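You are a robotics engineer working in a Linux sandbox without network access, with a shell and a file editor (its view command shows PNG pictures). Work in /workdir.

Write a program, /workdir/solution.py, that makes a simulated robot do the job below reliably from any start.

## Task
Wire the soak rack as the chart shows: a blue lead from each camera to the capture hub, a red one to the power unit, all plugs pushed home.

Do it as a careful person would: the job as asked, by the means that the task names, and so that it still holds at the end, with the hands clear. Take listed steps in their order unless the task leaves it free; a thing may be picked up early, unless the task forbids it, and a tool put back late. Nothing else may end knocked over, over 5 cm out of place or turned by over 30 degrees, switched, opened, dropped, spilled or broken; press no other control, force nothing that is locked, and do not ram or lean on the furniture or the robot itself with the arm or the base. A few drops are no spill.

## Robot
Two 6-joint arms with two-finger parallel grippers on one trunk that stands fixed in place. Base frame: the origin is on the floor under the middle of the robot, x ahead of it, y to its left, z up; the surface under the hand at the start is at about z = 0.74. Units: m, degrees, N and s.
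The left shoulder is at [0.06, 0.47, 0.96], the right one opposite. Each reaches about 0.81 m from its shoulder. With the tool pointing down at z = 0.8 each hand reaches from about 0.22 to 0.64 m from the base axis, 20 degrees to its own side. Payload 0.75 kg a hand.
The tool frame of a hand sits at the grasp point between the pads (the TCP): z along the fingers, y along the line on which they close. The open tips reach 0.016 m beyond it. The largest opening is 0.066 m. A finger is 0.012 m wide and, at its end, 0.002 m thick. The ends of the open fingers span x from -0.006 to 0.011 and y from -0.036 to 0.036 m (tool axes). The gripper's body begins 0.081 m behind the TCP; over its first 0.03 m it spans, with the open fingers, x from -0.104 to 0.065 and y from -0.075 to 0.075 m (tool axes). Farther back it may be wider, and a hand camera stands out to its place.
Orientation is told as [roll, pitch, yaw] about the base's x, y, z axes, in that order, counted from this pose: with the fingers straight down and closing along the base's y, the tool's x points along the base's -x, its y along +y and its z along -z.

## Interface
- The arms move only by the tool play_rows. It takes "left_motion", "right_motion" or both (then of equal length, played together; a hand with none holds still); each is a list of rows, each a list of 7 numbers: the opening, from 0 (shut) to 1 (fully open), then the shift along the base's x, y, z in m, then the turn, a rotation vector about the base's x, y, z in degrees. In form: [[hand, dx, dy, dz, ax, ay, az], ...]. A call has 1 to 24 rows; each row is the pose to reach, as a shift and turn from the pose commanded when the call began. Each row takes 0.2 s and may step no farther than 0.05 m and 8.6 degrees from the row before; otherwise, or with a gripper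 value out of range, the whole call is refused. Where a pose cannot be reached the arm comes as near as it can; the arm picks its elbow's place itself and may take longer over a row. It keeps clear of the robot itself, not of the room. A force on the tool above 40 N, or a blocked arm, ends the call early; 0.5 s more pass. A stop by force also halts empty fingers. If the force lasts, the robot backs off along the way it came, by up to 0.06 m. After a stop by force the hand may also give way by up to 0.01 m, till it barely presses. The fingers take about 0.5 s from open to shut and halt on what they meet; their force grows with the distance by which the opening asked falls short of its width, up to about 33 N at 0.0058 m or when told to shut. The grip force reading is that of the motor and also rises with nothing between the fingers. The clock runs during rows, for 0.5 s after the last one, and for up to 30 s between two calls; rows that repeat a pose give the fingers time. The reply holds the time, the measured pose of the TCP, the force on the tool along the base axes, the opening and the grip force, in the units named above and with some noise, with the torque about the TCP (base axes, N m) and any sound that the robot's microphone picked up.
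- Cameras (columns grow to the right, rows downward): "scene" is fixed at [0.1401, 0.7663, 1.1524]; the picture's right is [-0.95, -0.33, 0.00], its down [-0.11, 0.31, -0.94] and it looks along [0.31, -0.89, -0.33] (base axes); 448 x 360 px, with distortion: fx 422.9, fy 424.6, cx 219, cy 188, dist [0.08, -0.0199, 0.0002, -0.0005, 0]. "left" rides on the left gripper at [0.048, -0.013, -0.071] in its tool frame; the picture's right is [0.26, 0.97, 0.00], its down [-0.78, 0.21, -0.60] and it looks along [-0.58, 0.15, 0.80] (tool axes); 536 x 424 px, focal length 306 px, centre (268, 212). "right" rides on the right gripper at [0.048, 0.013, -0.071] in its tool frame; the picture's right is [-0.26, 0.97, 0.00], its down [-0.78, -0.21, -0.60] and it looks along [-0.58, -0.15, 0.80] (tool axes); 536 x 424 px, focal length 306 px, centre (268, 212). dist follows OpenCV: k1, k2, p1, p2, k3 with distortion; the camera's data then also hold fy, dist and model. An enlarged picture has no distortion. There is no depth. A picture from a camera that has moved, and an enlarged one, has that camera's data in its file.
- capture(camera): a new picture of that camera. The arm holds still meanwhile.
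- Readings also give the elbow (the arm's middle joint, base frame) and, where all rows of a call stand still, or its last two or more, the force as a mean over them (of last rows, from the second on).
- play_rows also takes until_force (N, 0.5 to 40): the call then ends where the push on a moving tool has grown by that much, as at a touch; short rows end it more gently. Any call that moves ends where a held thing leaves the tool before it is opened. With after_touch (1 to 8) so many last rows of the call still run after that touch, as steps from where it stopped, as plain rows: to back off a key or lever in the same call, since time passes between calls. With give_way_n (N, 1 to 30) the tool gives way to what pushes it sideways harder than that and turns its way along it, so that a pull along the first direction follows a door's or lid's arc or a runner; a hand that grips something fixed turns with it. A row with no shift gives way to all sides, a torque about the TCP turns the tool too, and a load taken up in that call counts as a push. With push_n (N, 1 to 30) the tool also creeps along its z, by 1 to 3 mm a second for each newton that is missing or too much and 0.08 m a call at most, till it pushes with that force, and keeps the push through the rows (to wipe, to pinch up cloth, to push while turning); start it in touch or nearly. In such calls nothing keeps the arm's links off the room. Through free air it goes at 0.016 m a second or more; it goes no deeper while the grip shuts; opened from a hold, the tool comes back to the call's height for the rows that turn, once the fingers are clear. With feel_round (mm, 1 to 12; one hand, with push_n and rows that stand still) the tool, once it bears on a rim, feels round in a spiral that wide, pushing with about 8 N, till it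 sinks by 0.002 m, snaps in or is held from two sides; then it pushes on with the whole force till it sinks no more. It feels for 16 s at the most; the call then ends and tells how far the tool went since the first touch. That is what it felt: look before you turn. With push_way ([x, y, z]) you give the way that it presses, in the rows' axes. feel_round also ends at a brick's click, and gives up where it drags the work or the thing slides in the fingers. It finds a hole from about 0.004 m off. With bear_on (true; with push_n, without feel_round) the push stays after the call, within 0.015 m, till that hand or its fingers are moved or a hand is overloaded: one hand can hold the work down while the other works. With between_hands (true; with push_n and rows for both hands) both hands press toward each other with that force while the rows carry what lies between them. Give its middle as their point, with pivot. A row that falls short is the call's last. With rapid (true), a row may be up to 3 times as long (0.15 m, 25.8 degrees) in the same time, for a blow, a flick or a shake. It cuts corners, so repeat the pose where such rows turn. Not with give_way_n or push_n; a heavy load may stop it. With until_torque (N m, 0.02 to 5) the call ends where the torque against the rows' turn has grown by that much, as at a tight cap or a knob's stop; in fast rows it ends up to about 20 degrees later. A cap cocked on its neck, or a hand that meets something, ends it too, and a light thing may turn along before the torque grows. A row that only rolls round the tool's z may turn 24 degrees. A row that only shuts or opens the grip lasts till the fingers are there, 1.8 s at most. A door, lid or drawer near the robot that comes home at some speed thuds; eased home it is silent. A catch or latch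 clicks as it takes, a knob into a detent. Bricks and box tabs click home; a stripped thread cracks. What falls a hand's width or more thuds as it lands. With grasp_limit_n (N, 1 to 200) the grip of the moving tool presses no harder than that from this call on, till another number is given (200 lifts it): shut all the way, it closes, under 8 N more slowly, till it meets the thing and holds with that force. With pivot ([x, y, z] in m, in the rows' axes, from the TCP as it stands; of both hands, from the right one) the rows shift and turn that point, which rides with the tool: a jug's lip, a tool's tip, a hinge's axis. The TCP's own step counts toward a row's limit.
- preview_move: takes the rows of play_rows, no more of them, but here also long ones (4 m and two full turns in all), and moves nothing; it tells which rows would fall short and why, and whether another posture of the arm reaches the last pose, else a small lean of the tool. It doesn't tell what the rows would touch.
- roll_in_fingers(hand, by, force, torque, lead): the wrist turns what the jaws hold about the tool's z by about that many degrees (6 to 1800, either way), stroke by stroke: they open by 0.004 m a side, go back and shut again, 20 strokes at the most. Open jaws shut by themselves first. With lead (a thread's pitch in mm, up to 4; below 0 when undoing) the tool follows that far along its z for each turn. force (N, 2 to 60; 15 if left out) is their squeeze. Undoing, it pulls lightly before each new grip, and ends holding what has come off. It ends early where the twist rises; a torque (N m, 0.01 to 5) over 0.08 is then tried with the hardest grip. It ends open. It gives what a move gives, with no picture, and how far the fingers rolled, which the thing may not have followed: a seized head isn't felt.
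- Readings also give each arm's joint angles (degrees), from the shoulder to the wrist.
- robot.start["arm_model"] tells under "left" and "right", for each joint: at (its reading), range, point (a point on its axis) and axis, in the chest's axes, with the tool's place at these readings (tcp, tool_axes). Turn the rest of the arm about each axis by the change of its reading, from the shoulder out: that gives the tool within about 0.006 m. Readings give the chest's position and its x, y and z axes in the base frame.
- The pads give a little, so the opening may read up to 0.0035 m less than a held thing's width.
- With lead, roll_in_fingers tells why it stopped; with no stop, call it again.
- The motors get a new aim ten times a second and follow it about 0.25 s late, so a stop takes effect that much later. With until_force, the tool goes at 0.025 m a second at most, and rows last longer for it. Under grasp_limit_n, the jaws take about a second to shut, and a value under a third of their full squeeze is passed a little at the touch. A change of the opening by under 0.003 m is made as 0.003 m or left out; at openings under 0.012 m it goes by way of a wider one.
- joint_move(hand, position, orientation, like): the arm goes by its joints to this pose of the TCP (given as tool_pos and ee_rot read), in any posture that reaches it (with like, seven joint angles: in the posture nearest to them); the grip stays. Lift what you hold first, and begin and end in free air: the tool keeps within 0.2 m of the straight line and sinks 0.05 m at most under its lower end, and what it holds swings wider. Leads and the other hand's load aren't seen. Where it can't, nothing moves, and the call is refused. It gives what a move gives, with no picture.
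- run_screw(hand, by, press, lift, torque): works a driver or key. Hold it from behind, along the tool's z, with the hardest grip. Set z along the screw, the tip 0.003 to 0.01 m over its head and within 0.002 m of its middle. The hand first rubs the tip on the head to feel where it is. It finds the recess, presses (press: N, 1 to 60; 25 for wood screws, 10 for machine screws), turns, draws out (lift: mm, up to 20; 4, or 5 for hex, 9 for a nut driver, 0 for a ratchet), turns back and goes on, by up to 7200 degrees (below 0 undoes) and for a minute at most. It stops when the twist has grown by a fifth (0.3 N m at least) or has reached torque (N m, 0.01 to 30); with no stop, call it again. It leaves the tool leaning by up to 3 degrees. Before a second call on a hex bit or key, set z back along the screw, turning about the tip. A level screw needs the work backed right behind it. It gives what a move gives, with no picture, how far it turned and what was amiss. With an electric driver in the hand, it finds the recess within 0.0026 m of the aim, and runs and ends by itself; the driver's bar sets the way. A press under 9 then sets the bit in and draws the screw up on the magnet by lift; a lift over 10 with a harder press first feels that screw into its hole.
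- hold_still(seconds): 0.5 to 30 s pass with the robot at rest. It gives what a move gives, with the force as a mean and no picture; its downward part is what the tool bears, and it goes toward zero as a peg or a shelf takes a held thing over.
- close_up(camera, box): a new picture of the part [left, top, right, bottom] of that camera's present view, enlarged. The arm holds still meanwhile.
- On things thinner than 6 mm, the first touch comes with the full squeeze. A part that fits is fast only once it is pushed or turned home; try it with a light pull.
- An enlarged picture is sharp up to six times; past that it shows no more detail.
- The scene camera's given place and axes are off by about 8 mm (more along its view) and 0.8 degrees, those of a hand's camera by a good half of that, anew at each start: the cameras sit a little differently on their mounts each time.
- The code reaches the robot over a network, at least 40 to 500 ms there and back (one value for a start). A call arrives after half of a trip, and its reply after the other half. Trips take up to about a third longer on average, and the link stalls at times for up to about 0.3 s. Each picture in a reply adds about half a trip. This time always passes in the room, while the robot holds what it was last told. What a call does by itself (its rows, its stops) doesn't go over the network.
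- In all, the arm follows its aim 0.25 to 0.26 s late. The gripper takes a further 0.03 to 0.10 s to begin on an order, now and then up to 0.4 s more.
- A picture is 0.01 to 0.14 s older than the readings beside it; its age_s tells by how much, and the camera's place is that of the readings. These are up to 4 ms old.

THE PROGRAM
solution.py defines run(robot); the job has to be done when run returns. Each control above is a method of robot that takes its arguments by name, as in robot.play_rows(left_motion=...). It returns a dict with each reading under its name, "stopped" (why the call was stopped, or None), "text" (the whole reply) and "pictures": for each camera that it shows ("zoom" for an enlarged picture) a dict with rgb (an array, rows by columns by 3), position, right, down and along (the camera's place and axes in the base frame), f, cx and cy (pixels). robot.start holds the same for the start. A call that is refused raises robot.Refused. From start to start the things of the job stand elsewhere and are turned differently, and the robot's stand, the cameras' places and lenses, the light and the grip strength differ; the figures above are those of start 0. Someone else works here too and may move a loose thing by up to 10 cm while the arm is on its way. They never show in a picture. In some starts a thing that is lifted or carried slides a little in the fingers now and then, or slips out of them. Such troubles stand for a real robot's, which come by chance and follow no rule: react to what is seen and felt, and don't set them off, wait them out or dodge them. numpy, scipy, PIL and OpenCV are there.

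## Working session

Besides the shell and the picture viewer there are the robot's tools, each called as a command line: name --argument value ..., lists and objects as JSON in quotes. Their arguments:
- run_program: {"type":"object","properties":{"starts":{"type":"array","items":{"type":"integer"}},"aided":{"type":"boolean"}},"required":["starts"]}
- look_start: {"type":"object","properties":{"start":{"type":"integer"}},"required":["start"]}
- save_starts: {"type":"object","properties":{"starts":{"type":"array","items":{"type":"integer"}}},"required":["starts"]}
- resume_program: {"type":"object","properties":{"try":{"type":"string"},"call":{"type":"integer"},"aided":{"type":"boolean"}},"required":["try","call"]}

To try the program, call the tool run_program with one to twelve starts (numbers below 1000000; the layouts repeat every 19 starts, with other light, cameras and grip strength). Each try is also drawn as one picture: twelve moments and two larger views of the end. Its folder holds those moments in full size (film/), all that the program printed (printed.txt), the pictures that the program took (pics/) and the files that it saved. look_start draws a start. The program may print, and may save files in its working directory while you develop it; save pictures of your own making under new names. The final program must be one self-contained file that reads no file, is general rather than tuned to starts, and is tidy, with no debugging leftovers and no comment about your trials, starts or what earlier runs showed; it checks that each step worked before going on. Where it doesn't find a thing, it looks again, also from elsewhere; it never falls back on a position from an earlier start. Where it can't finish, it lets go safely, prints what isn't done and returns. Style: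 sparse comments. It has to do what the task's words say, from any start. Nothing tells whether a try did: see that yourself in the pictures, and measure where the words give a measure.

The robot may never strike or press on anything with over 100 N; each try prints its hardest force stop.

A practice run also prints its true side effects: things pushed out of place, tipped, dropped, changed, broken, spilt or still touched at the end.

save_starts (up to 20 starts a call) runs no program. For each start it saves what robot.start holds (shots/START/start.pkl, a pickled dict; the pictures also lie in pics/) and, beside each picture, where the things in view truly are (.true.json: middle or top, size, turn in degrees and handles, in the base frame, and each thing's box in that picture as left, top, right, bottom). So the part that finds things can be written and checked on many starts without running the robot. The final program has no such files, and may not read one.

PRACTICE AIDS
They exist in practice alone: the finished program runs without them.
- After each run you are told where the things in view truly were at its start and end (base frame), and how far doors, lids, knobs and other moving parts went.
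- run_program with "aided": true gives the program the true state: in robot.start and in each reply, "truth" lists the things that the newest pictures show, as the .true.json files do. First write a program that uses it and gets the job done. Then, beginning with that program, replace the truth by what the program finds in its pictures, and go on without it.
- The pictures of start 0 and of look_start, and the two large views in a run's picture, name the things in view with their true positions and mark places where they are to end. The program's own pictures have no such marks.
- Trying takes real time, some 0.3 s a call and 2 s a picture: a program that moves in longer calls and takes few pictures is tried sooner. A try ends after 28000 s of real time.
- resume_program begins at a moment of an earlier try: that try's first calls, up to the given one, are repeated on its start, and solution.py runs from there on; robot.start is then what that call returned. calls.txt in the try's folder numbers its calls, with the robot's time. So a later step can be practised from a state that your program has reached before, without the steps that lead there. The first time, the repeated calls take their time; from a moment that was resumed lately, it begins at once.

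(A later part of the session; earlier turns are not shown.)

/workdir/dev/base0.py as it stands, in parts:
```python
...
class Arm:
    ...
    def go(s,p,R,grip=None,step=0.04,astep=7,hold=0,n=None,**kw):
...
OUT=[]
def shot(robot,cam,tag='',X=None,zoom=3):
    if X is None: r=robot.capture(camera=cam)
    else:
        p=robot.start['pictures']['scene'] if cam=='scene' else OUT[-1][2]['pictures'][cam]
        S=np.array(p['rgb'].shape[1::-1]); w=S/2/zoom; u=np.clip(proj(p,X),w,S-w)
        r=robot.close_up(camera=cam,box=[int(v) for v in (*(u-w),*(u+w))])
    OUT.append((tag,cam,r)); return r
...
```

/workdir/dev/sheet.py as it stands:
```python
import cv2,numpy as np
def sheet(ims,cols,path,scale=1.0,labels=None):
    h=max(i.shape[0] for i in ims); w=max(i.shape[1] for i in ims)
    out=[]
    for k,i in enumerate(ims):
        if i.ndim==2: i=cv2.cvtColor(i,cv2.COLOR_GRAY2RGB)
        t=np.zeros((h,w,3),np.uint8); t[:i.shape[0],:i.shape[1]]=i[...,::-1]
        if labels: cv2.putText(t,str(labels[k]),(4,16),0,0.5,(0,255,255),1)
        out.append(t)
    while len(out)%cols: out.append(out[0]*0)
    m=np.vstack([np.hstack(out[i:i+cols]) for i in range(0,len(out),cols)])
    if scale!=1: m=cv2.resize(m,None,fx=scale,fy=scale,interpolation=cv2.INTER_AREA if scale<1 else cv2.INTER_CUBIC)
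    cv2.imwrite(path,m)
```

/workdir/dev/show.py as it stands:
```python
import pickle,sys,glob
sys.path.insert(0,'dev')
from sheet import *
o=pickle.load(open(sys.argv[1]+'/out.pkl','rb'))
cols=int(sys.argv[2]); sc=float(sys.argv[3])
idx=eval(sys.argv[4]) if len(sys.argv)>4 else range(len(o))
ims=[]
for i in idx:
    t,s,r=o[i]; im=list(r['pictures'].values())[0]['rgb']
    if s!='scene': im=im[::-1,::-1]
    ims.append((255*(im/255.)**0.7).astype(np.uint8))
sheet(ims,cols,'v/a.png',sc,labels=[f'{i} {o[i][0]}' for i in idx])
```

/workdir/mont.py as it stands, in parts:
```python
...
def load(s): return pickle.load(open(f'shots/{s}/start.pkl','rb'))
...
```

View /workdir/v/a.png

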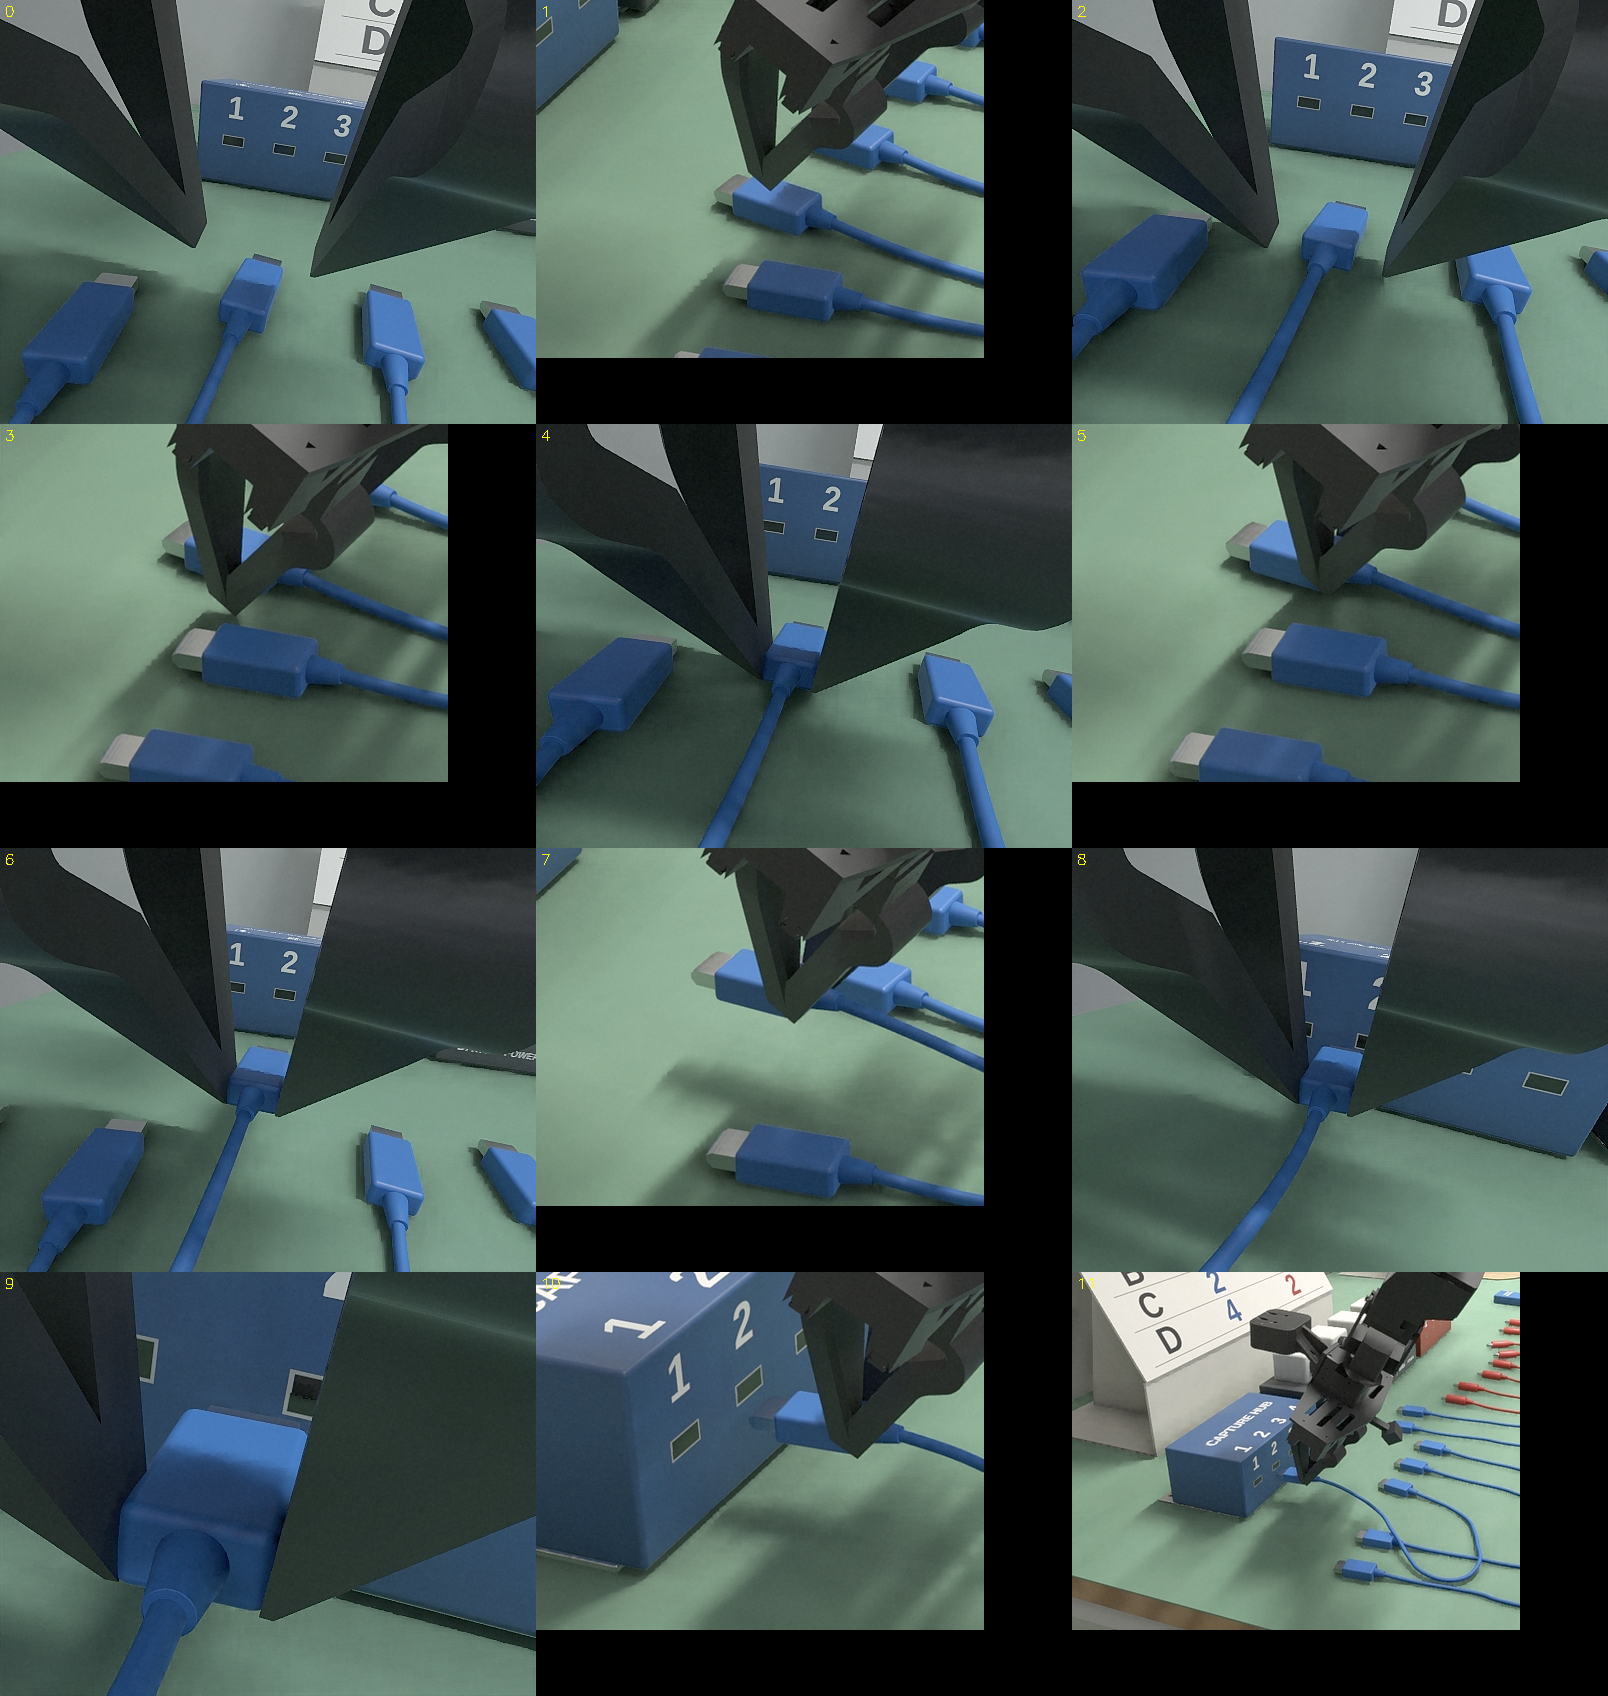

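```bash
cd /workdir; cat > dev/geo.py <<'E'
import pickle,numpy as np,cv2,glob,sys
from scipy.optimize import least_squares
from scipy.spatial.transform import Rotation as Rot
sys.path.insert(0,'dev')
from sheet import sheet
class Cam:
    def __init__(s,p,d=None):
        s.p=p; s.rgb=p['rgb']; s.R=np.array([p['right'],p['down'],p['along']]).T; s.R=Rot.from_matrix(s.R).as_matrix(); s.t=np.array(p['position']); s.f=p['f']; s.c=np.array([p['cx'],p['cy']])
        s.R0=s.R.copy(); s.t0=s.t.copy()
        if d is not None: s.set(d)
    def set(s,d): s.d=np.array(d); s.R=Rot.from_rotvec(d[3:]).as_matrix()@s.R0; s.t=s.t0+d[:3]
    def proj(s,X):
        c=(np.asarray(X)-s.t)@s.R
        return c[...,:2]/c[...,2:]*s.f+s.c-0.5
    def warp(s,im,O,U,V,w,h,interp=cv2.INTER_LINEAR):
        K=np.array([[s.f,0,s.c[0]-.5],[0,s.f,s.c[1]-.5],[0,0,1]])
        H=K@s.R.T@np.array([U,V,O-s.t]).T
        return cv2.warpPerspective(im,H,(w,h),flags=interp|cv2.WARP_INVERSE_MAP)
E
cat > dev/tex0.py <<'E'
from geo import *
g,D=pickle.load(open('dev/ba0.pkl','rb'))
o=pickle.load(open('runs/004_start0/out.pkl','rb'))
P=[list(r['pictures'].values())[0] for t,s,r in o]
res=0.00025
ims=[]
for b,ids in (('h',[1,5]),('p',[22,24]),('r',[10,11,13,26])):
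  for i in ids:
    c=Cam(P[i],D[i]); Rb=Rot.from_rotvec([0,0,g[b+'a']]).as_matrix(); T=np.array([g[b+'x'],g[b+'y'],.74])
    W=g[b+'W']+.01;H=g[b+'H'];Dp=g[b+'D']
    w=int(W/res)
    f=c.warp(c.rgb,T+Rb@[0,W/2,H],Rb@[0,-res,0],Rb@[0,0,-res],w,int(H/res)+10)
    t=c.warp(c.rgb,T+Rb@[.06,W/2,H],Rb@[0,-res,0],Rb@[-res,0,0],w,int(.06/res))
    ims.append(np.vstack([t,f]))
sheet([np.hstack(ims[:2]),np.hstack(ims[2:4])]+ims[4:],2,'v/a.png',0.6)
E
python3 dev/tex0.py
```

```text
(no output)
```

View /workdir/v/a.png

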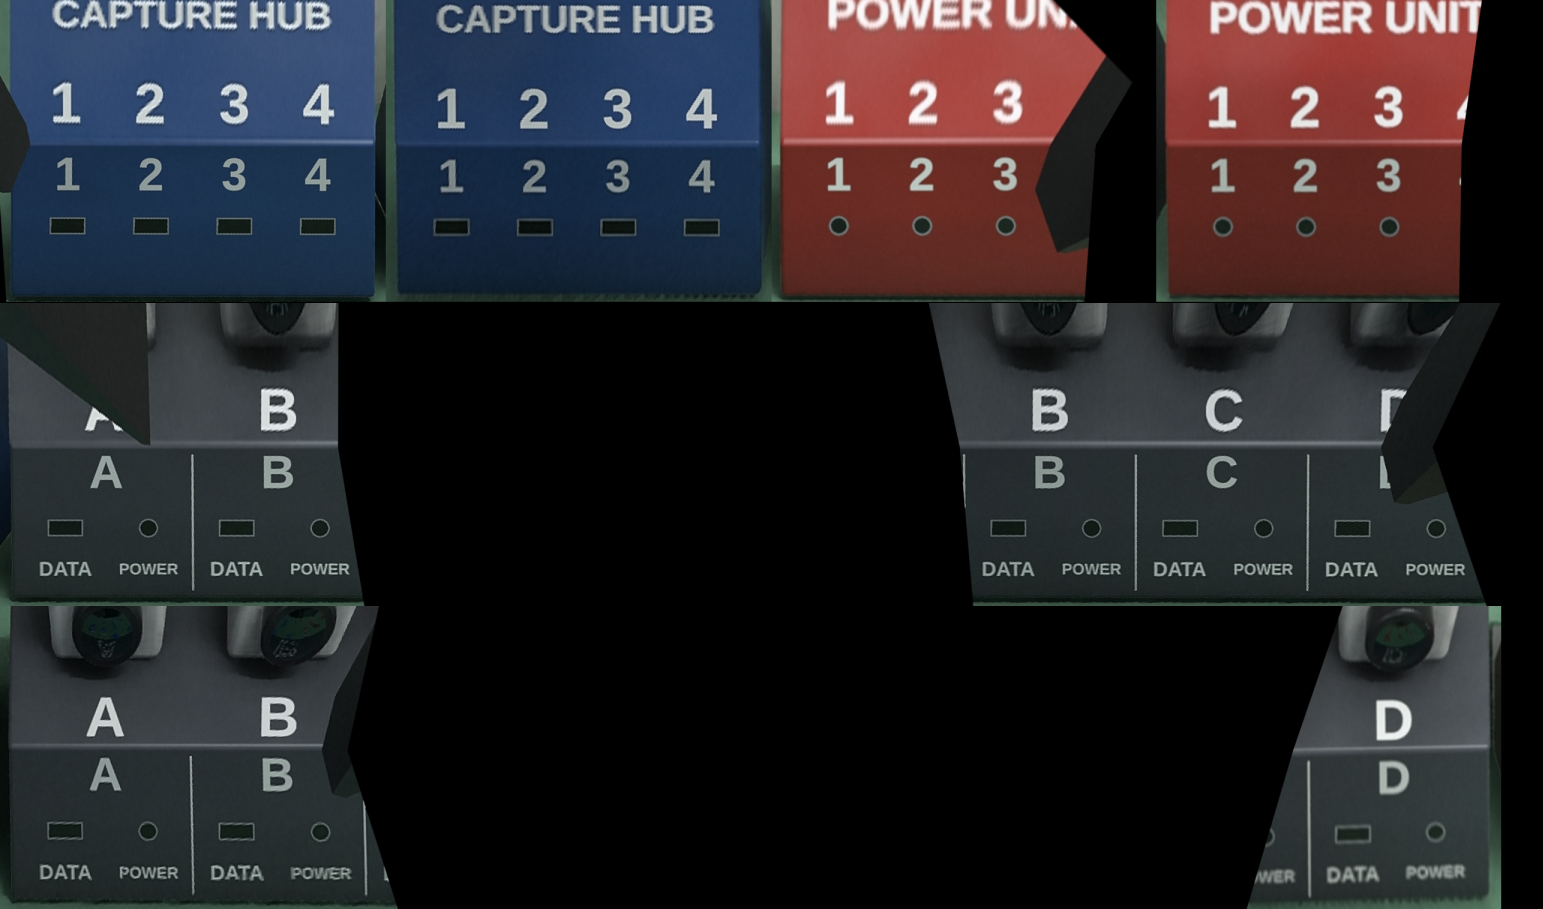

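```bash
cd /workdir; tail -8 runs/005_start0/calls.txt; cat >> dev/base0.py <<'E'
def brief(r,side='left'):
    skip=('right_','left_','chest','time','left joints','right joints')
    print('   t',r['time'],r[side+'_tool_pos'],r[side+'_ee_rot'],'F',r[side+'_ft_force'],r.get(side+'_mean force'),'T',r[side+'_torque'],r[side+'_opening'],[l for l in r['text'].split('\n') if not l.startswith(skip)])
def plug(r,X):
    T=[t for t in r.get('truth',[]) if 'plug' in t['name']]
    t=min(T,key=lambda t:np.linalg.norm(np.array(t['centre'])-X)); return t['centre'],t['yaw'],t['tilt']
E
cat > dev/e4.py <<'E'
def run(robot):
    L=Arm(robot,'left'); L.grip=0
    r=shot(robot,'scene'); robot.start['pictures']=r['pictures']; print(plug(r,L.p))
    X=np.array([0.53,0.205,0.77])
    for k in range(14):
        r=L.go(L.cp+[0.003,0,0],L.cR); brief(r); print(plug(r,L.p))
        if k%2: r=shot(robot,'scene',X=X,zoom=6); print(plug(r,L.p))
        if r['stopped']: break
    pickle.dump(OUT,open('out.pkl','wb'))
E
cat dev/base0.py dev/e4.py > solution.py
```

```text
16 18.4 s close_up
17 20.0 s play_rows
18 21.2 s play_rows
19 22.4 s play_rows
20 22.9 s capture
21 23.5 s close_up
22 24.2 s close_up
23 24.9 s close_up
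```

resume_program --try "runs/005_start0" --call 19 --aided true

```text
start 0: the program ran to its end; ended at 45 s after 22 calls; force stops 1, the hardest at 40 N; side effects: soak lead1 a is still touched; picture: runs/006_start0/film.png
truly, at the start (base frame, m): data lead middle [0.278, 0.262, 0.742]; data plug middle [0.39, 0.294, 0.745], turned -85.0 degrees; data plug middle [0.393, 0.246, 0.745], turned -86.0 degrees; data lead middle [0.304, 0.198, 0.743]; data plug middle [0.42, 0.201, 0.745], turned -100.0 degrees; data plug middle [0.412, 0.154, 0.745], turned -101.0 degrees; data lead middle [0.298, 0.092, 0.742]; data plug middle [0.414, 0.105, 0.745], turned -96.0 degrees; data plug middle [0.409, 0.057, 0.745], turned -96.0 degrees; data lead middle [0.352, -0.014, 0.742]; data plug middle [0.464, 0.018, 0.745], turned -86.0 degrees; data plug middle [0.467, -0.03, 0.745], turned -86.0 degrees; power lead middle [0.311, -0.1, 0.742]; power plug middle [0.426, -0.081, 0.746], turned -92.0 degrees; power plug middle [0.424, -0.128, 0.746], turned -92.0 degrees; power lead middle [0.289, -0.199, 0.742]
truly, at the end (base frame, m): data lead middle [0.278, 0.263, 0.742]; data plug middle [0.39, 0.294, 0.745], turned -85.0 degrees; data plug middle [0.393, 0.246, 0.745], turned -87.0 degrees; data lead middle [0.37, 0.222, 0.747]; data plug middle [0.51, 0.194, 0.754], turned -89.0 degrees; data plug middle [0.412, 0.154, 0.745], turned -99.0 degrees; data lead middle [0.298, 0.092, 0.742]; data plug middle [0.414, 0.105, 0.745], turned -96.0 degrees; data plug middle [0.409, 0.057, 0.745], turned -96.0 degrees; data lead middle [0.352, -0.014, 0.742]; data plug middle [0.464, 0.018, 0.745], turned -86.0 degrees; data plug middle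 [0.467, -0.03, 0.745], turned -86.0 degrees; power lead middle [0.311, -0.1, 0.742]; power plug middle [0.426, -0.081, 0.746], turned -92.0 degrees; power plug middle [0.424, -0.128, 0.746], turned -92.0 degrees; power lead middle [0.289, -0.199, 0.742]
5.4 [0.4892, 0.2044, 0.7832] [1.0, -29.9, -4.0] F [-8.6, 6.9, 3.4] None T [-0.16, -0.09, -0.17] 0.0148 []
([0.504, 0.204, 0.77], -87.0, 90)
([0.505, 0.204, 0.77], -87.0, 90)
   t 27.2 [0.4917, 0.2041, 0.7828] [1.0, -29.9, -3.9] F [-8.1, 6.5, 3.2] None T [-0.18, -0.1, -0.19] 0.0148 []
([0.507, 0.204, 0.77], -87.0, 90)
   t 28.4 [0.4947, 0.2045, 0.7823] [1.0, -29.9, -4.1] F [-9.2, 7.2, 4.3] None T [-0.1, -0.08, -0.17] 0.0148 []
([0.51, 0.205, 0.769], -87.0, 90)
([0.51, 0.204, 0.769], -87.0, 90)
   t 30.3 [0.495, 0.2033, 0.7808] [1.2, -29.6, -4.2] F [-14.3, 8.7, 4.6] None T [-0.09, -0.02, -0.07] 0.0148 []
([0.51, 0.203, 0.767], -87.0, 90)
   t 31.4 [0.495, 0.2018, 0.7793] [1.3, -29.3, -4.3] F [-16.7, 9.8, 6.0] None T [-0.14, -0.11, -0.15] 0.0148 []
([0.51, 0.202, 0.766], -87.0, 90)
([0.51, 0.202, 0.766], -87.0, 90)
   t 33.4 [0.4954, 0.2001, 0.7772] [1.5, -29.0, -4.7] F [-20.0, 9.5, 6.3] None T [-0.14, -0.06, -0.11] 0.0148 []
([0.51, 0.2, 0.764], -88.0, 90)
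   t 34.5 [0.4952, 0.1986, 0.7759] [1.5, -28.7, -4.7] F [-21.9, 10.8, 7.1] None T [-0.1, -0.04, -0.09] 0.0148 []
([0.51, 0.199, 0.762], -88.0, 89)
([0.51, 0.199, 0.762], -88.0, 89)
   t 36.5 [0.4957, 0.1977, 0.775] [1.7, -28.5, -4.9] F [-24.7, 11.8, 7.6] None T [-0.07, -0.06, -0.13] 0.0148 []
([0.51, 0.198, 0.762], -88.0, 89)
   t 37.6 [0.4959, 0.1966, 0.7737] [1.8, -28.2, -5.1] F [-26.2, 12.3, 8.7] None T [-0.07, -0.03, -0.11] 0.0148 []
([0.51, 0.196, 0.76], -88.0, 90)
([0.51, 0.196, 0.76], -89.0, 90)
   t 39.5 [0.4962, 0.1955, 0.7726] [1.9, -27.9, -5.0] F [-30.3, 13.8, 8.3] None T [-0.06, -0.03, -0.06] 0.0148 []
([0.51, 0.195, 0.759], -89.0, 90)
   t 40.7 [0.4964, 0.1938, 0.7705] [1.9, -27.6, -5.1] F [-32.7, 14.5, 9.6] None T [-0.03, -0.04, -0.02] 0.0148 []
([0.51, 0.194, 0.758], -89.0, 90)
([0.51, 0.194, 0.757], -89.0, 92)
   t 42.6 [0.4969, 0.1936, 0.768] [2.1, -27.2, -5.0] F [-34.2, 16.0, 7.7] None T [-0.06, -0.04, 0.02] 0.0148 []
([0.51, 0.194, 0.756], -89.0, 94)
STOP stopped in row 1 (left hand): the force on the tool passed its limit at 40 N (the readings are from after the stop); the commanded pose is now the measured one
   t 44.1 [0.4968, 0.1938, 0.7663] [2.3, -26.7, -5.0] F [0.5, -0.7, -1.1] None T [-0.02, -0.02, -0.09] 0.0148 ['stops so far: 1, the hardest at 40 N', 'stopped in row 1 (left hand): the force on the tool passed its limit at 40 N (the readings are from after the stop); the commanded pose is now the measured one']
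([0.51, 0.194, 0.754], -89.0, 95)
([0.51, 0.194, 0.754], -89.0, 95)
```

```bash
cd /workdir; python3 dev/show.py runs/006_start0 3 1.2 "[1,2,3]"
```

```text
(no output)
```

View /workdir/v/a.png

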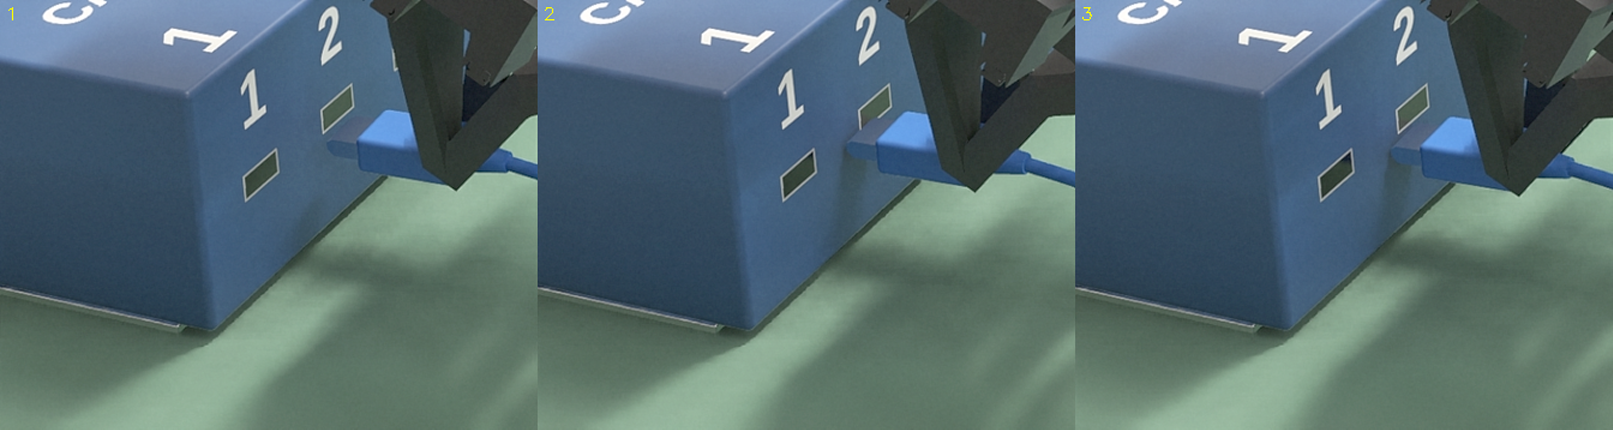

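```bash
cd /workdir; cat > dev/sten0.py <<'E'
from geo import *
g,D=pickle.load(open('dev/ba0.pkl','rb'))
o=pickle.load(open('runs/004_start0/out.pkl','rb'))
P=[list(r['pictures'].values())[0] for t,s,r in o]
res=0.0001
def cut(b,i,face,y,v,w,h):
    c=Cam(P[i],D[i]); Rb=Rot.from_rotvec([0,0,g[b+'a']]).as_matrix(); T=np.array([g[b+'x'],g[b+'y'],.74]); H=g[b+'H']
    im=c.rgb.min(2).astype(np.float32)
    if face=='f': p=c.warp(im,T+Rb@[0,y+w/2,v+h/2],Rb@[0,-res,0],Rb@[0,0,-res],int(w/res),int(h/res),cv2.INTER_CUBIC)
    else: p=c.warp(im,T+Rb@[v+h/2,y+w/2,H],Rb@[0,-res,0],Rb@[-res,0,0],int(w/res),int(h/res),cv2.INTER_CUBIC)
    p=cv2.GaussianBlur(p,(0,0),1.5)
    lo=np.percentile(p,30); hi=np.percentile(p,97)
    m=(p>(lo+hi)/2)
    ys,xs=np.nonzero(m); x0,x1,y0,y1=xs.min(),xs.max()+1,ys.min(),ys.max()+1
    return m[y0:y1,x0:x1], (y+w/2-(x0+x1-1)/2*res, v+h/2-(y0+y1-1)/2*res,(x1-x0)*res,(y1-y0)*res)
S={};I={}
for k in range(4):
    y=(1.5-k)*g['hp']
    S[str(k+1)],I['hf%d'%(k+1)]=cut('h',1,'f',y,0.05,0.022,0.019)
    _,I['ht%d'%(k+1)]=cut('h',5,'t',y,0.0145,0.022,0.023)
for k,(ch,i) in enumerate(zip('ABCD',(10,11,11,26))):
    y=(1.5-k)*g['rp']
    S[ch],I['rf'+ch]=cut('r',i,'f',y,0.053,0.022,0.018)
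    _,I['rt'+ch]=cut('r',(13,13,11,26)[k],'t',y,0.0135,0.024,0.021)
S['DATA'],I['DATA']=cut('r',10,'f',1.5*g['rp']+g['rq']/2,0.0125,0.028,0.011)
S['POWER'],I['POWER']=cut('r',10,'f',1.5*g['rp']-g['rq']/2,0.0125,0.03,0.011)
_,I['line']=cut('r',10,'f',g['rp'],0.031,0.006,0.06)
S['CAPTURE HUB'],I['CH']=cut('h',3,'t',0,0.053,0.13,0.02)
S['POWER UNIT'],I['PU']=cut('p',24,'t',0.0,0.053,0.116,0.02)
for k,v in I.items(): print(k,np.round(np.array(v)*1e3,1))
pickle.dump(S,open('dev/sten0.pkl','wb'))
sheet([np.hstack([np.pad(S[k],((0,170-S[k].shape[0]),(0,10))) for k in ks]).astype(np.uint8)*255 for ks in (list('1234ABCD'),['DATA','POWER'],['CAPTURE HUB'],['POWER UNIT'])],1,'v/a.png')
E
python3 dev/sten0.py
```

```text
hf1 [52.1 51.   9.3 13.6]
ht1 [53.2 14.9 11.2 16.5]
hf2 [17.8 50.8  9.4 13.5]
ht2 [18.8 14.8 11.3 16.6]
hf3 [-16.9  50.8   9.5  13.6]
ht3 [-16.   14.8  11.4  16.6]
hf4 [-51.8  50.6  10.6  13.6]
ht4 [-51.   14.8  12.8  16.6]
rfA [107.9  53.5  13.1  13.5]
rtA [108.3  13.9  15.6  16.3]
rfB [36.2 53.4 12.2 13.5]
rtB [36.  13.8 14.6 16.4]
rfC [-35.4  53.5  12.5  13.5]
rtC [-36.4  15.3  15.   17.5]
rfD [-107.2   52.4   12.3   13.7]
rtD [-107.2   12.5   14.6   16.7]
DATA [124.8  13.2  21.4   6. ]
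POWER [90.2 13.1 24.   4.7]
line [71.9 32.6  1.3 56.8]
CH [1.000e-01 5.190e+01 1.138e+02 1.150e+01]
PU [  1.2  53.  112.7  13.9]
```

View /workdir/v/a.png

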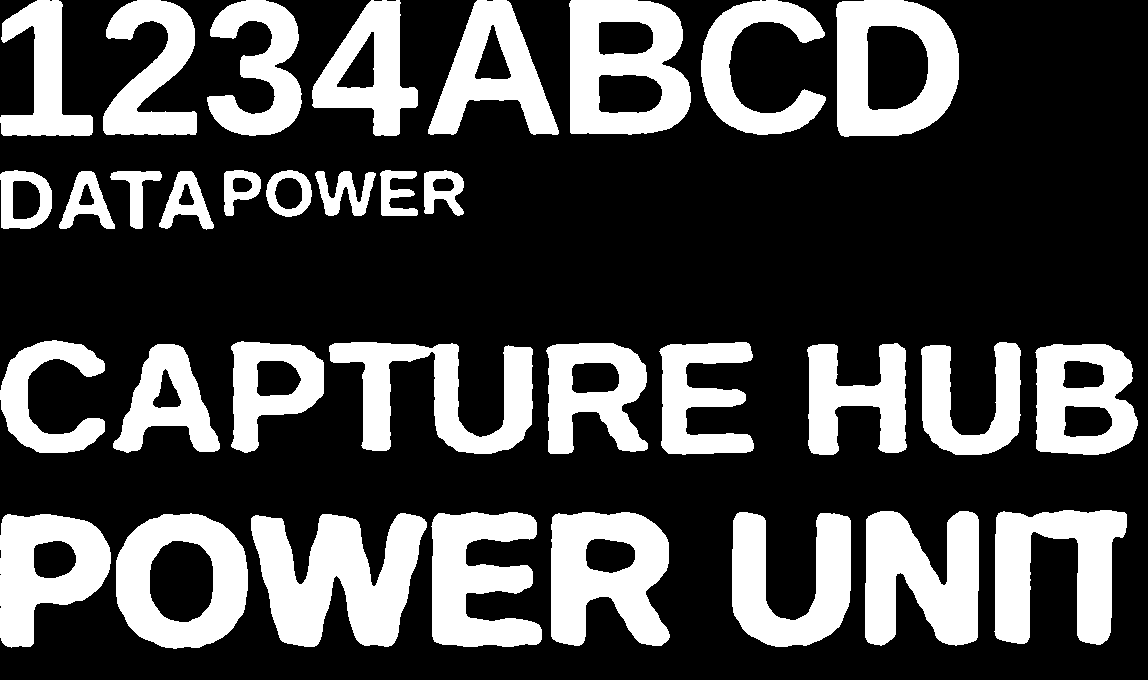

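```bash
cd /workdir; cat > dev/lab.py <<'E'
from geo import *
S0=pickle.load(open('dev/sten0.pkl','rb'))
def trim(m):
    ys,xs=np.nonzero(m); return m[ys.min():ys.max()+1,xs.min():xs.max()+1]
def split(m):
    col=m.any(0); d=np.flatnonzero(col); k=np.argmax(np.diff(d)); return m[:,:d[k]+1],m[:,d[k+1]:],d[k]+1,d[k+1]
ST={k:S0[k] for k in list('1234ABCD')+['DATA','POWER']}
a,b,i,j=split(S0['CAPTURE HUB']); ST['CAPTURE']=trim(a); ST['HUB']=trim(b); n=S0['CAPTURE HUB'].shape[1]
cw=((n/2-i/2)*1e-4,(n/2-(j+n)/2)*1e-4)
a,b,i,j=split(S0['POWER UNIT']); ST['POWER2']=trim(a); ST['UNIT']=trim(b); n=S0['POWER UNIT'].shape[1]
pw=((n/2-i/2)*1e-4,(n/2-(j+n)/2)*1e-4)
m=np.ones((72,150),bool); m[7:-7,7:-7]=0; ST['slot']=m
yy,xx=np.mgrid[:80,:80]-39.5; r=np.hypot(yy,xx); ST['jack']=(r<40)&(r>32)
# label: box, face, stencil, y, v, height
LAB=[]
for b in 'hp':
    for k in range(4):
        y=(1.5-k)*.0347
        LAB+=[[b,'f',str(k+1),y,.0508,.0136],[b,'t',str(k+1),y,.0148,.0165],[b,'f','slot' if b=='h' else 'jack',y,.029,.0072 if b=='h' else .008]]
LAB+=[['h','t','CAPTURE',cw[0],.052,.0115],['h','t','HUB',cw[1],.052,.0115],['p','t','POWER2',pw[0],.053,.0137],['p','t','UNIT',pw[1],.053,.0137]]
for k,ch in enumerate('ABCD'):
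    y=(1.5-k)*.0717
    LAB+=[['r','f',ch,y,.053,.0135],['r','t',ch,y,.014,.0165],['r','f','slot',y+.0173,.0297,.0072],['r','f','jack',y-.0173,.0297,.008],['r','f','DATA',y+.0173,.0132,.006],['r','f','POWER',y-.0173,.0132,.0047]]
def padded(m,h=32,pad=7):
    w=int(round(m.shape[1]*h/m.shape[0]))
    s=cv2.resize(m.astype(np.float32),(w,h),interpolation=cv2.INTER_AREA)
    return np.pad(s,pad)
PS={k:padded(v) for k,v in ST.items()}
def score_map(cam,white,C,U,V,sten,reach):
    """U,V: one stencil pixel"""
    h,w=sten.shape
    q=np.array([[-.5,-.5],[w-.5,-.5],[w-.5,h-.5],[-.5,h-.5]])
    X=C+(q[:,:1]-(w-1)/2)*U+(q[:,1:]-(h-1)/2)*V
    if ((X-cam.t)@cam.R[:,2]).min()<.02: return None
    px=cam.proj(X); lo=np.floor(px.min(0)).astype(int); hi=np.ceil(px.max(0)).astype(int)+1
    size=np.array(white.shape[::-1])
    area=cv2.contourArea(px.astype(np.float32))
    thick=area/max(np.linalg.norm(px[1]-px[0]),np.linalg.norm(px[2]-px[1]))
    if thick<7 or (lo<-reach+3).any() or (hi>size+reach-3).any() or (hi-lo>400).any(): return None
    ss=3 if area<6000 else 1
    H=cv2.getPerspectiveTransform(q.astype(np.float32),((px-lo+.5)*ss-.5).astype(np.float32))
    sz=tuple(int(v) for v in hi-lo); big=(sz[0]*ss,sz[1]*ss)
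    T=cv2.GaussianBlur(cv2.resize(cv2.warpPerspective(sten,H,big),sz,interpolation=cv2.INTER_AREA),(0,0),.7)
    M=(cv2.resize(cv2.warpPerspective(np.ones_like(sten),H,big),sz,interpolation=cv2.INTER_AREA)>.5).astype(np.float32)
    a=np.maximum(lo-reach,0); b=np.minimum(hi+reach,size)
    if (b-a<hi-lo).any(): return None
    s=cv2.matchTemplate(white[a[1]:b[1],a[0]:b[0]],T,cv2.TM_CCOEFF_NORMED,mask=M)
    s=np.nan_to_num(s,posinf=0,neginf=0); s[np.abs(s)>1.001]=0
    out=np.zeros((2*reach+1,)*2,np.float32); o=a-(lo-reach)
    out[o[1]:o[1]+s.shape[0],o[0]:o[0]+s.shape[1]]=s
    return out
def peak(s):
    y,x=np.unravel_index(np.argmax(s),s.shape)
    if not(0<y<s.shape[0]-1 and 0<x<s.shape[1]-1): return None,0
    n=s[y-1:y+2,x-1:x+2].astype(float)
    if (n==0).any(): return None,0
    g=np.array([n[1,2]-n[1,0],n[2,1]-n[0,1]])/2
    xy=(n[2,2]+n[0,0]-n[0,2]-n[2,0])/4
    H=np.array([[n[1,2]+n[1,0]-2*n[1,1],xy],[xy,n[2,1]+n[0,1]-2*n[1,1]]])
    d=-np.linalg.solve(H,g) if np.linalg.det(H)>1e-9 else 0*g
    return np.array([x,y])+np.clip(d,-1,1)-(s.shape[0]-1)/2,n[1,1]
def label_geo(l,pose,H):
    b,face,k,y,v,h=l; Rb=Rot.from_rotvec([0,0,pose[2]]).as_matrix(); e=h/32
    q,V=([0,y,v],[0,0,-e]) if face=='f' else ([v,y,H],[-e,0,0])
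    return Rb@q+[pose[0],pose[1],.74],Rb@[0,-e,0],Rb@V
def fit_cam(cam,X,U,sig=(.006,.06)):
    def f(d):
        cam.set(d); return np.r_[((cam.proj(X)-U)).ravel(),d[:3]/sig[0],d[3:]/sig[1]]
    s=least_squares(f,getattr(cam,'d',np.zeros(6)),loss='cauchy',f_scale=2,x_scale=[.01]*6); cam.set(s.x)
    return np.linalg.norm(cam.proj(X)-U,axis=1)
def locate(cam,poses,H,reach=50,labs=None):
    labs=labs or LAB
    white=cv2.GaussianBlur(cam.rgb.min(2).astype(np.float32),(0,0),.5)
    G=[label_geo(l,poses[l[0]],H) for l in labs]
    z=cam.f/306
    reach=int(reach*z)
    maps={i:score_map(cam,white,*G[i],PS[l[2]],reach) for i,l in enumerate(labs) if l[2] not in('slot','jack')}
    maps={i:m for i,m in maps.items() if m is not None}
    if not maps: return []
    k=int(8*z)
    tot=sum(cv2.dilate(np.clip(m-.5,0,1)**2,np.ones((2*k+1,)*2)) for m in maps.values())
    y,x=np.unravel_index(np.argmax(cv2.GaussianBlur(tot,(0,0),3)),tot.shape)
    X=[];U=[]
    for i,m in maps.items():
        w=np.zeros_like(m); sl=np.s_[max(0,y-k-4):y+k+5,max(0,x-k-4):x+k+5]; w[sl]=m[sl]
        d,s=peak(w)
        if s>.68: X.append(G[i][0]); U.append(cam.proj(G[i][0])+d)
    if len(X)<3: return []
    fit_cam(cam,np.array(X),np.array(U))
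    for r in (7,4):
        obs=[]
        for i,l in enumerate(labs):
            m=score_map(cam,white,*G[i],PS[l[2]],int(r*z**.5))
            if m is None: continue
            d,s=peak(m)
            if s>(.55 if l[2] in('slot','jack') else .8): obs.append((i,cam.proj(G[i][0])+d,s))
        if len(obs)<3: return []
        e=fit_cam(cam,np.array([G[i][0] for i,_,_ in obs]),np.array([u for _,u,_ in obs]))
    return [(i,u,s,ee) for (i,u,s),ee in zip(obs,e)]
E
cat > dev/m1.py <<'E'
from lab import *
import time
g,D=pickle.load(open('dev/ba0.pkl','rb'))
ALL={}
for run,dy in (('004_start0',0),('004_start1',0.03),('004_start4',0.11),('004_start14',-0.04)):
    o=pickle.load(open(f'runs/{run}/out.pkl','rb'))
    best=None
    for dx in(-.015,.015):
      for ddy in (-.06,0,.06):
        poses={b:[g[b+'x']+dx,g[b+'y']+dy+ddy,0] for b in 'hrp'}
        c=Cam(o[16][2]['pictures']['left']); ob=locate(c,poses,.0635)
        sc=sum(e<2 for *_,e in ob)
        print(run,dx,ddy,sc,np.round(getattr(c,'d',np.zeros(6))*[1e3,1e3,1e3,57,57,57],1))
E
python3 dev/m1.py
```

```text
004_start0 -0.015 -0.06 12 [ -8.4 -63.1   2.3  -0.    1.5   4.5]
004_start0 -0.015 0 12 [-8.5 -2.7  2.4 -0.1  1.5  4.4]
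004_start0 -0.015 0.06 0 [-0.6  5.  -1.6  2.7  2.1  6.4]
004_start0 0.015 -0.06 12 [ 13.4 -58.1  -2.2  -0.8  -0.2   3.8]
004_start0 0.015 0 12 [14.4 -0.4 -2.3 -0.5 -0.1  4.1]
004_start0 0.015 0.06 0 [ 3.8 14.2 -2.2  1.2 -1.1  3.9]
004_start1 -0.015 -0.06 0 [ -3.5 -54.1   1.7   5.    2.2   1.5]
004_start1 -0.015 0 10 [-14.7  -9.2   9.    1.5   1.   -0.5]
004_start1 -0.015 0.06 0 [-1.7  0.8  1.5  4.1  1.9  1.7]
004_start1 0.015 -0.06 2 [-0.8 -4.6  2.9 -1.7 -1.6 -4.8]
004_start1 0.015 0 10 [ 4.5 -3.6  3.6  0.7 -1.2 -1.2]
004_start1 0.015 0.06 10 [ 8.9 47.5  2.2  1.9 -0.7 -0.1]
004_start4 -0.015 -0.06 0 [0. 0. 0. 0. 0. 0.]
004_start4 -0.015 0 6 [ -7.5 -11.   17.9  -2.6   1.6  -4. ]
004_start4 -0.015 0.06 6 [-5.7  1.9  6.9  4.1  0.7  1.5]
004_start4 0.015 -0.06 0 [-3.3 -2.6 30.6 -1.5 -0.4 -2.8]
004_start4 0.015 0 6 [ 1.4 -8.9  1.2 -2.7 -3.4 -4.4]
004_start4 0.015 0.06 6 [ 7.4  6.5 -3.4  3.3 -3.1  1. ]
004_start14 -0.015 -0.06 10 [ -8.6 -40.2   3.5   0.3   0.1  -1. ]
004_start14 -0.015 0 10 [-6.2  4.2  1.2  2.6  0.2  0.7]
004_start14 -0.015 0.06 3 [ 0.7  6.2 -2.2  6.1  0.8  3.6]
004_start14 0.015 -0.06 10 [ 13.3 -36.1  -1.3  -0.3  -1.7  -1.6]
004_start14 0.015 0 10 [16.6  6.5 -3.   2.3 -1.4  0.4]
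004_start14 0.015 0.06 0 [12.2 54.  -0.7 -0.8 -1.8 -2.5]
```

```bash
cd /workdir; cat > dev/m2.py <<'E'
from lab import *
import time
g,D=pickle.load(open('dev/ba0.pkl','rb'))
ALL=[]
for run,dx,dy in (('004_start0',0,0),('003_start0',0,0),('004_start1',0.004,0.037),('004_start4',0.005,0.115),('004_start14',-0.005,-0.045)):
    o=pickle.load(open(f'runs/{run}/out.pkl','rb'))
    poses={b:[g[b+'x']+dx,g[b+'y']+dy,0] for b in 'hrp'}
    last=None; t=time.time(); s=''
    for n,(tag,side,r) in enumerate(o):
        p=list(r['pictures'].values())[0]
        if tag=='z' and last is not None: c=Cam(p,last); ob=locate(c,poses,.0635,reach=12)
        else: c=Cam(p); ob=locate(c,poses,.0635)
        ob=[x for x in ob if x[3]<4*c.f/306]
        if tag!='z': last=c.d if len(ob)>=5 else None
        s+=f' {len(ob)}'
        if len(ob)>=5: ALL.append(dict(run=run,start=int(run.split('start')[1]),n=n,side=side,tag=tag,d=c.d,obs=ob,pic={k:v for k,v in p.items()},r={k:v for k,v in r.items() if k!='pictures'},poses=poses))
    print(run,s,time.time()-t)
pickle.dump(ALL,open('dev/all.pkl','wb'))
E
python3 dev/m2.py
cat > dev/m3.py <<'E'
from lab import *
from scipy.sparse import lil_matrix
ALL=pickle.load(open('dev/all.pkl','rb'))
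starts=sorted({a['start'] for a in ALL}); nl=len(LAB)
cams=[Cam(a['pic']) for a in ALL]
x0=np.r_[[.0635]*3,np.array([l[3:5] for l in LAB]).ravel(),np.array([[next(a for a in ALL if a['start']==s)['poses'][b] for b in 'hrp'] for s in starts]).ravel(),np.array([a['d'] for a in ALL]).ravel()]
o1=3;o2=o1+2*nl;o3=o2+9*len(starts)
bi=np.array(['hrp'.index(l[0]) for l in LAB]); top=np.array([l[1]=='t' for l in LAB])
def pts(x,si):
    L=x[o1:o2].reshape(-1,2); P=x[o2:o3].reshape(-1,3,3)[si][bi]
    qx=np.where(top,L[:,1],0); qz=np.where(top,x[bi],L[:,1]); c,s=np.cos(P[:,2]),np.sin(P[:,2])
    return np.c_[P[:,0]+c*qx-s*L[:,0],P[:,1]+s*qx+c*L[:,0],.74+qz]
def res(x,rep=False):
    X=[pts(x,i) for i in range(len(starts))]; out=[]
    for j,(a,c) in enumerate(zip(ALL,cams)):
        d=x[o3+6*j:][:6]; c.set(d); ids=[o[0] for o in a['obs']]
        e=c.proj(X[starts.index(a['start'])][ids])-np.array([o[1] for o in a['obs']])
        if rep: a['e']=e
        out+=[e.ravel()/.3,d[:3]/.005,d[3:]/.06]
    out.append((x[:o2]-x0[:o2])/.003)
    return np.concatenate(out)
S=lil_matrix((len(res(x0)),len(x0))); k=0
for j,a in enumerate(ALL):
    si=starts.index(a['start'])
    for o in a['obs']:
        b=bi[o[0]]; S[k:k+2,[b,o1+2*o[0],o1+2*o[0]+1]+list(range(o2+9*si+3*b,o2+9*si+3*b+3))+list(range(o3+6*j,o3+6*j+6))]=1; k+=2
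    S[k:k+6,o3+6*j:o3+6*j+6]=1; k+=6
for i in range(o2): S[k+i,i]=1
from scipy.optimize._numdiff import approx_derivative,group_columns
gr=group_columns(S); x=x0.copy()
for it in range(12):
    r=res(x); J=approx_derivative(res,x,abs_step=1e-7,method='2-point',sparsity=(S,gr)).toarray()
    w=1/np.sqrt(1+(r/(10 if it<3 else 2))**2)
    x-=np.linalg.solve((J*w[:,None]**2).T@J,J.T@(r*w*w))
res(x,True)
E=np.concatenate([a['e'] for a in ALL]); print('med',np.median(np.abs(E)),'p90',np.percentile(np.abs(E),90))
print(x[:3])
for i,(l,v) in enumerate(zip(LAB,x[o1:o2].reshape(-1,2))): print(l[:3],np.round(v*1e3,2),sum(o[0]==i for a in ALL for o in a['obs']),end=';  ')
for s,P in zip(starts,x[o2:o3].reshape(-1,3,3)):
    Rr=Rot.from_rotvec([0,0,P[1,2]]).as_matrix()[:2,:2]
    print('\n',s,np.round(P[1]*[1e3,1e3,57.3],2),[ (np.round(Rr.T@(P[b,:2]-P[1,:2])*1e3,2),round(np.degrees(P[b,2]-P[1,2]),2)) for b in (0,2)])
for j,a in enumerate(ALL): a['d']=x[o3+6*j:][:6]
pickle.dump((ALL,x[:3],x[o1:o2].reshape(-1,2),dict(zip(starts,x[o2:o3].reshape(-1,3,3)))),open('dev/all2.pkl','wb'))
E
python3 dev/m3.py
```

```text
004_start0  21 14 12 12 14 16 22 10 11 24 11 16 14 15 13 5 12 10 16 11 11 19 12 14 10 15 15 21 10 13 23 12 12 12 10 16 10 8 11 17 17 13 4.488509893417358
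003_start0  17 10 10 11 9 12 10 5 13 9 14 11 12 11 1.5168421268463135
004_start1  18 11 14 10 14 18 21 11 10 21 13 14 13 12 4 10 10 11 14 18 12 17 11 14 14 15 14 25 10 12 20 13 13 20 10 13 11 9 13 17 19 17 4.729959964752197
004_start4  24 12 17 9 9 16 23 13 8 19 12 12 20 16 10 12 6 13 13 18 14 4 0 8 7 10 8 20 10 10 24 14 9 13 11 15 5 12 10 14 10 4 4.752891302108765
004_start14  17 11 11 11 12 14 22 9 10 26 10 14 11 13 10 0 10 10 13 9 13 13 11 14 9 12 16 16 5 13 16 12 11 9 5 16 12 9 10 13 14 13 4.504853010177612
med 0.034615621776154626 p90 0.10505285223632654
[0.06438117 0.06440193 0.0644757 ]
['h', 'f', '1'] [51.36 50.93] 40;  ['h', 't', '1'] [51.3  14.52] 37;  ['h', 'f', 'slot'] [51.6  29.54] 28;  ['h', 'f', '2'] [17.36 50.9 ] 46;  ['h', 't', '2'] [17.39 14.43] 42;  ['h', 'f', 'slot'] [17.17 29.53] 33;  ['h', 'f', '3'] [-17.04  50.94] 50;  ['h', 't', '3'] [-17.08  14.47] 49;  ['h', 'f', 'slot'] [-17.28  29.54] 39;  ['h', 'f', '4'] [-51.66  50.95] 50;  ['h', 't', '4'] [-51.66  14.51] 49;  ['h', 'f', 'slot'] [-51.71  29.54] 43;  ['p', 'f', '1'] [51.41 50.98] 53;  ['p', 't', '1'] [51.34 14.57] 46;  ['p', 'f', 'jack'] [51.6  29.55] 42;  ['p', 'f', '2'] [17.35 50.94] 46;  ['p', 't', '2'] [17.35 14.51] 44;  ['p', 'f', 'jack'] [17.1  29.53] 38;  ['p', 'f', '3'] [-17.15  50.99] 38;  ['p', 't', '3'] [-17.19  14.54] 35;  ['p', 'f', 'jack'] [-17.41  29.54] 34;  ['p', 'f', '4'] [-51.88  51.04] 29;  ['p', 't', '4'] [-51.86  14.6 ] 24;  ['p', 'f', 'jack'] [-51.95  29.55] 21;  ['h', 't', 'CAPTURE'] [19.25 51.11] 28;  ['h', 't', 'HUB'] [-40.15  51.11] 36;  ['p', 't', 'POWER2'] [23.14 51.22] 32;  ['p', 't', 'UNIT'] [-35.59  51.19] 25;  ['r', 'f', 'A'] [106.54  52.91] 61;  ['r', 't', 'A'] [106.46  12.51] 50;  ['r', 'f', 'slot'] [123.66  29.57] 52;  ['r', 'f', 'jack'] [89.21 29.55] 56;  ['r',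 'f', 'DATA'] [123.66  12.42] 49;  ['r', 'f', 'POWER'] [89.23 12.42] 38;  ['r', 'f', 'B'] [35.47 52.92] 52;  ['r', 't', 'B'] [35.3  12.61] 51;  ['r', 'f', 'slot'] [52.71 29.56] 54;  ['r', 'f', 'jack'] [18.29 29.55] 63;  ['r', 'f', 'DATA'] [52.73 12.5 ] 53;  ['r', 'f', 'POWER'] [18.3  12.49] 40;  ['r', 'f', 'C'] [-35.42  53.08] 57;  ['r', 't', 'C'] [-35.55  12.57] 51;  ['r', 'f', 'slot'] [-18.23  29.57] 59;  ['r', 'f', 'jack'] [-52.7   29.55] 57;  ['r', 'f', 'DATA'] [-18.2   12.49] 59;  ['r', 'f', 'POWER'] [-52.65  12.47] 36;  ['r', 'f', 'D'] [-106.47   52.95] 62;  ['r', 't', 'D'] [-106.64   12.43] 57;  ['r', 'f', 'slot'] [-89.22  29.56] 49;  ['r', 'f', 'jack'] [-123.67   29.55] 57;  ['r', 'f', 'DATA'] [-89.17  12.47] 50;  ['r', 'f', 'POWER'] [-123.62   12.46] 37;  
 0 [535.73 -56.39   0.61] [(array([1.0000e-01, 2.4325e+02]), np.float64(-0.08)), (array([ 1.0000e-01, -2.4325e+02]), np.float64(0.05))]

 1 [532.89 -17.26  -1.26] [(array([  0.  , 243.24]), np.float64(0.01)), (array([-2.0000e-02, -2.4328e+02]), np.float64(-0.04))]

 4 [538.04  94.59  -0.94] [(array([3.0000e-02, 2.4326e+02]), np.float64(-0.01)), (array([-2.0000e-02, -2.4323e+02]), np.float64(-0.01))]

 14 [ 537.   -106.94    0.99] [(array([-4.0000e-02,  2.4324e+02]), np.float64(-0.0)), (array([ 1.0000e-02, -2.4324e+02]), np.float64(0.01))]
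```

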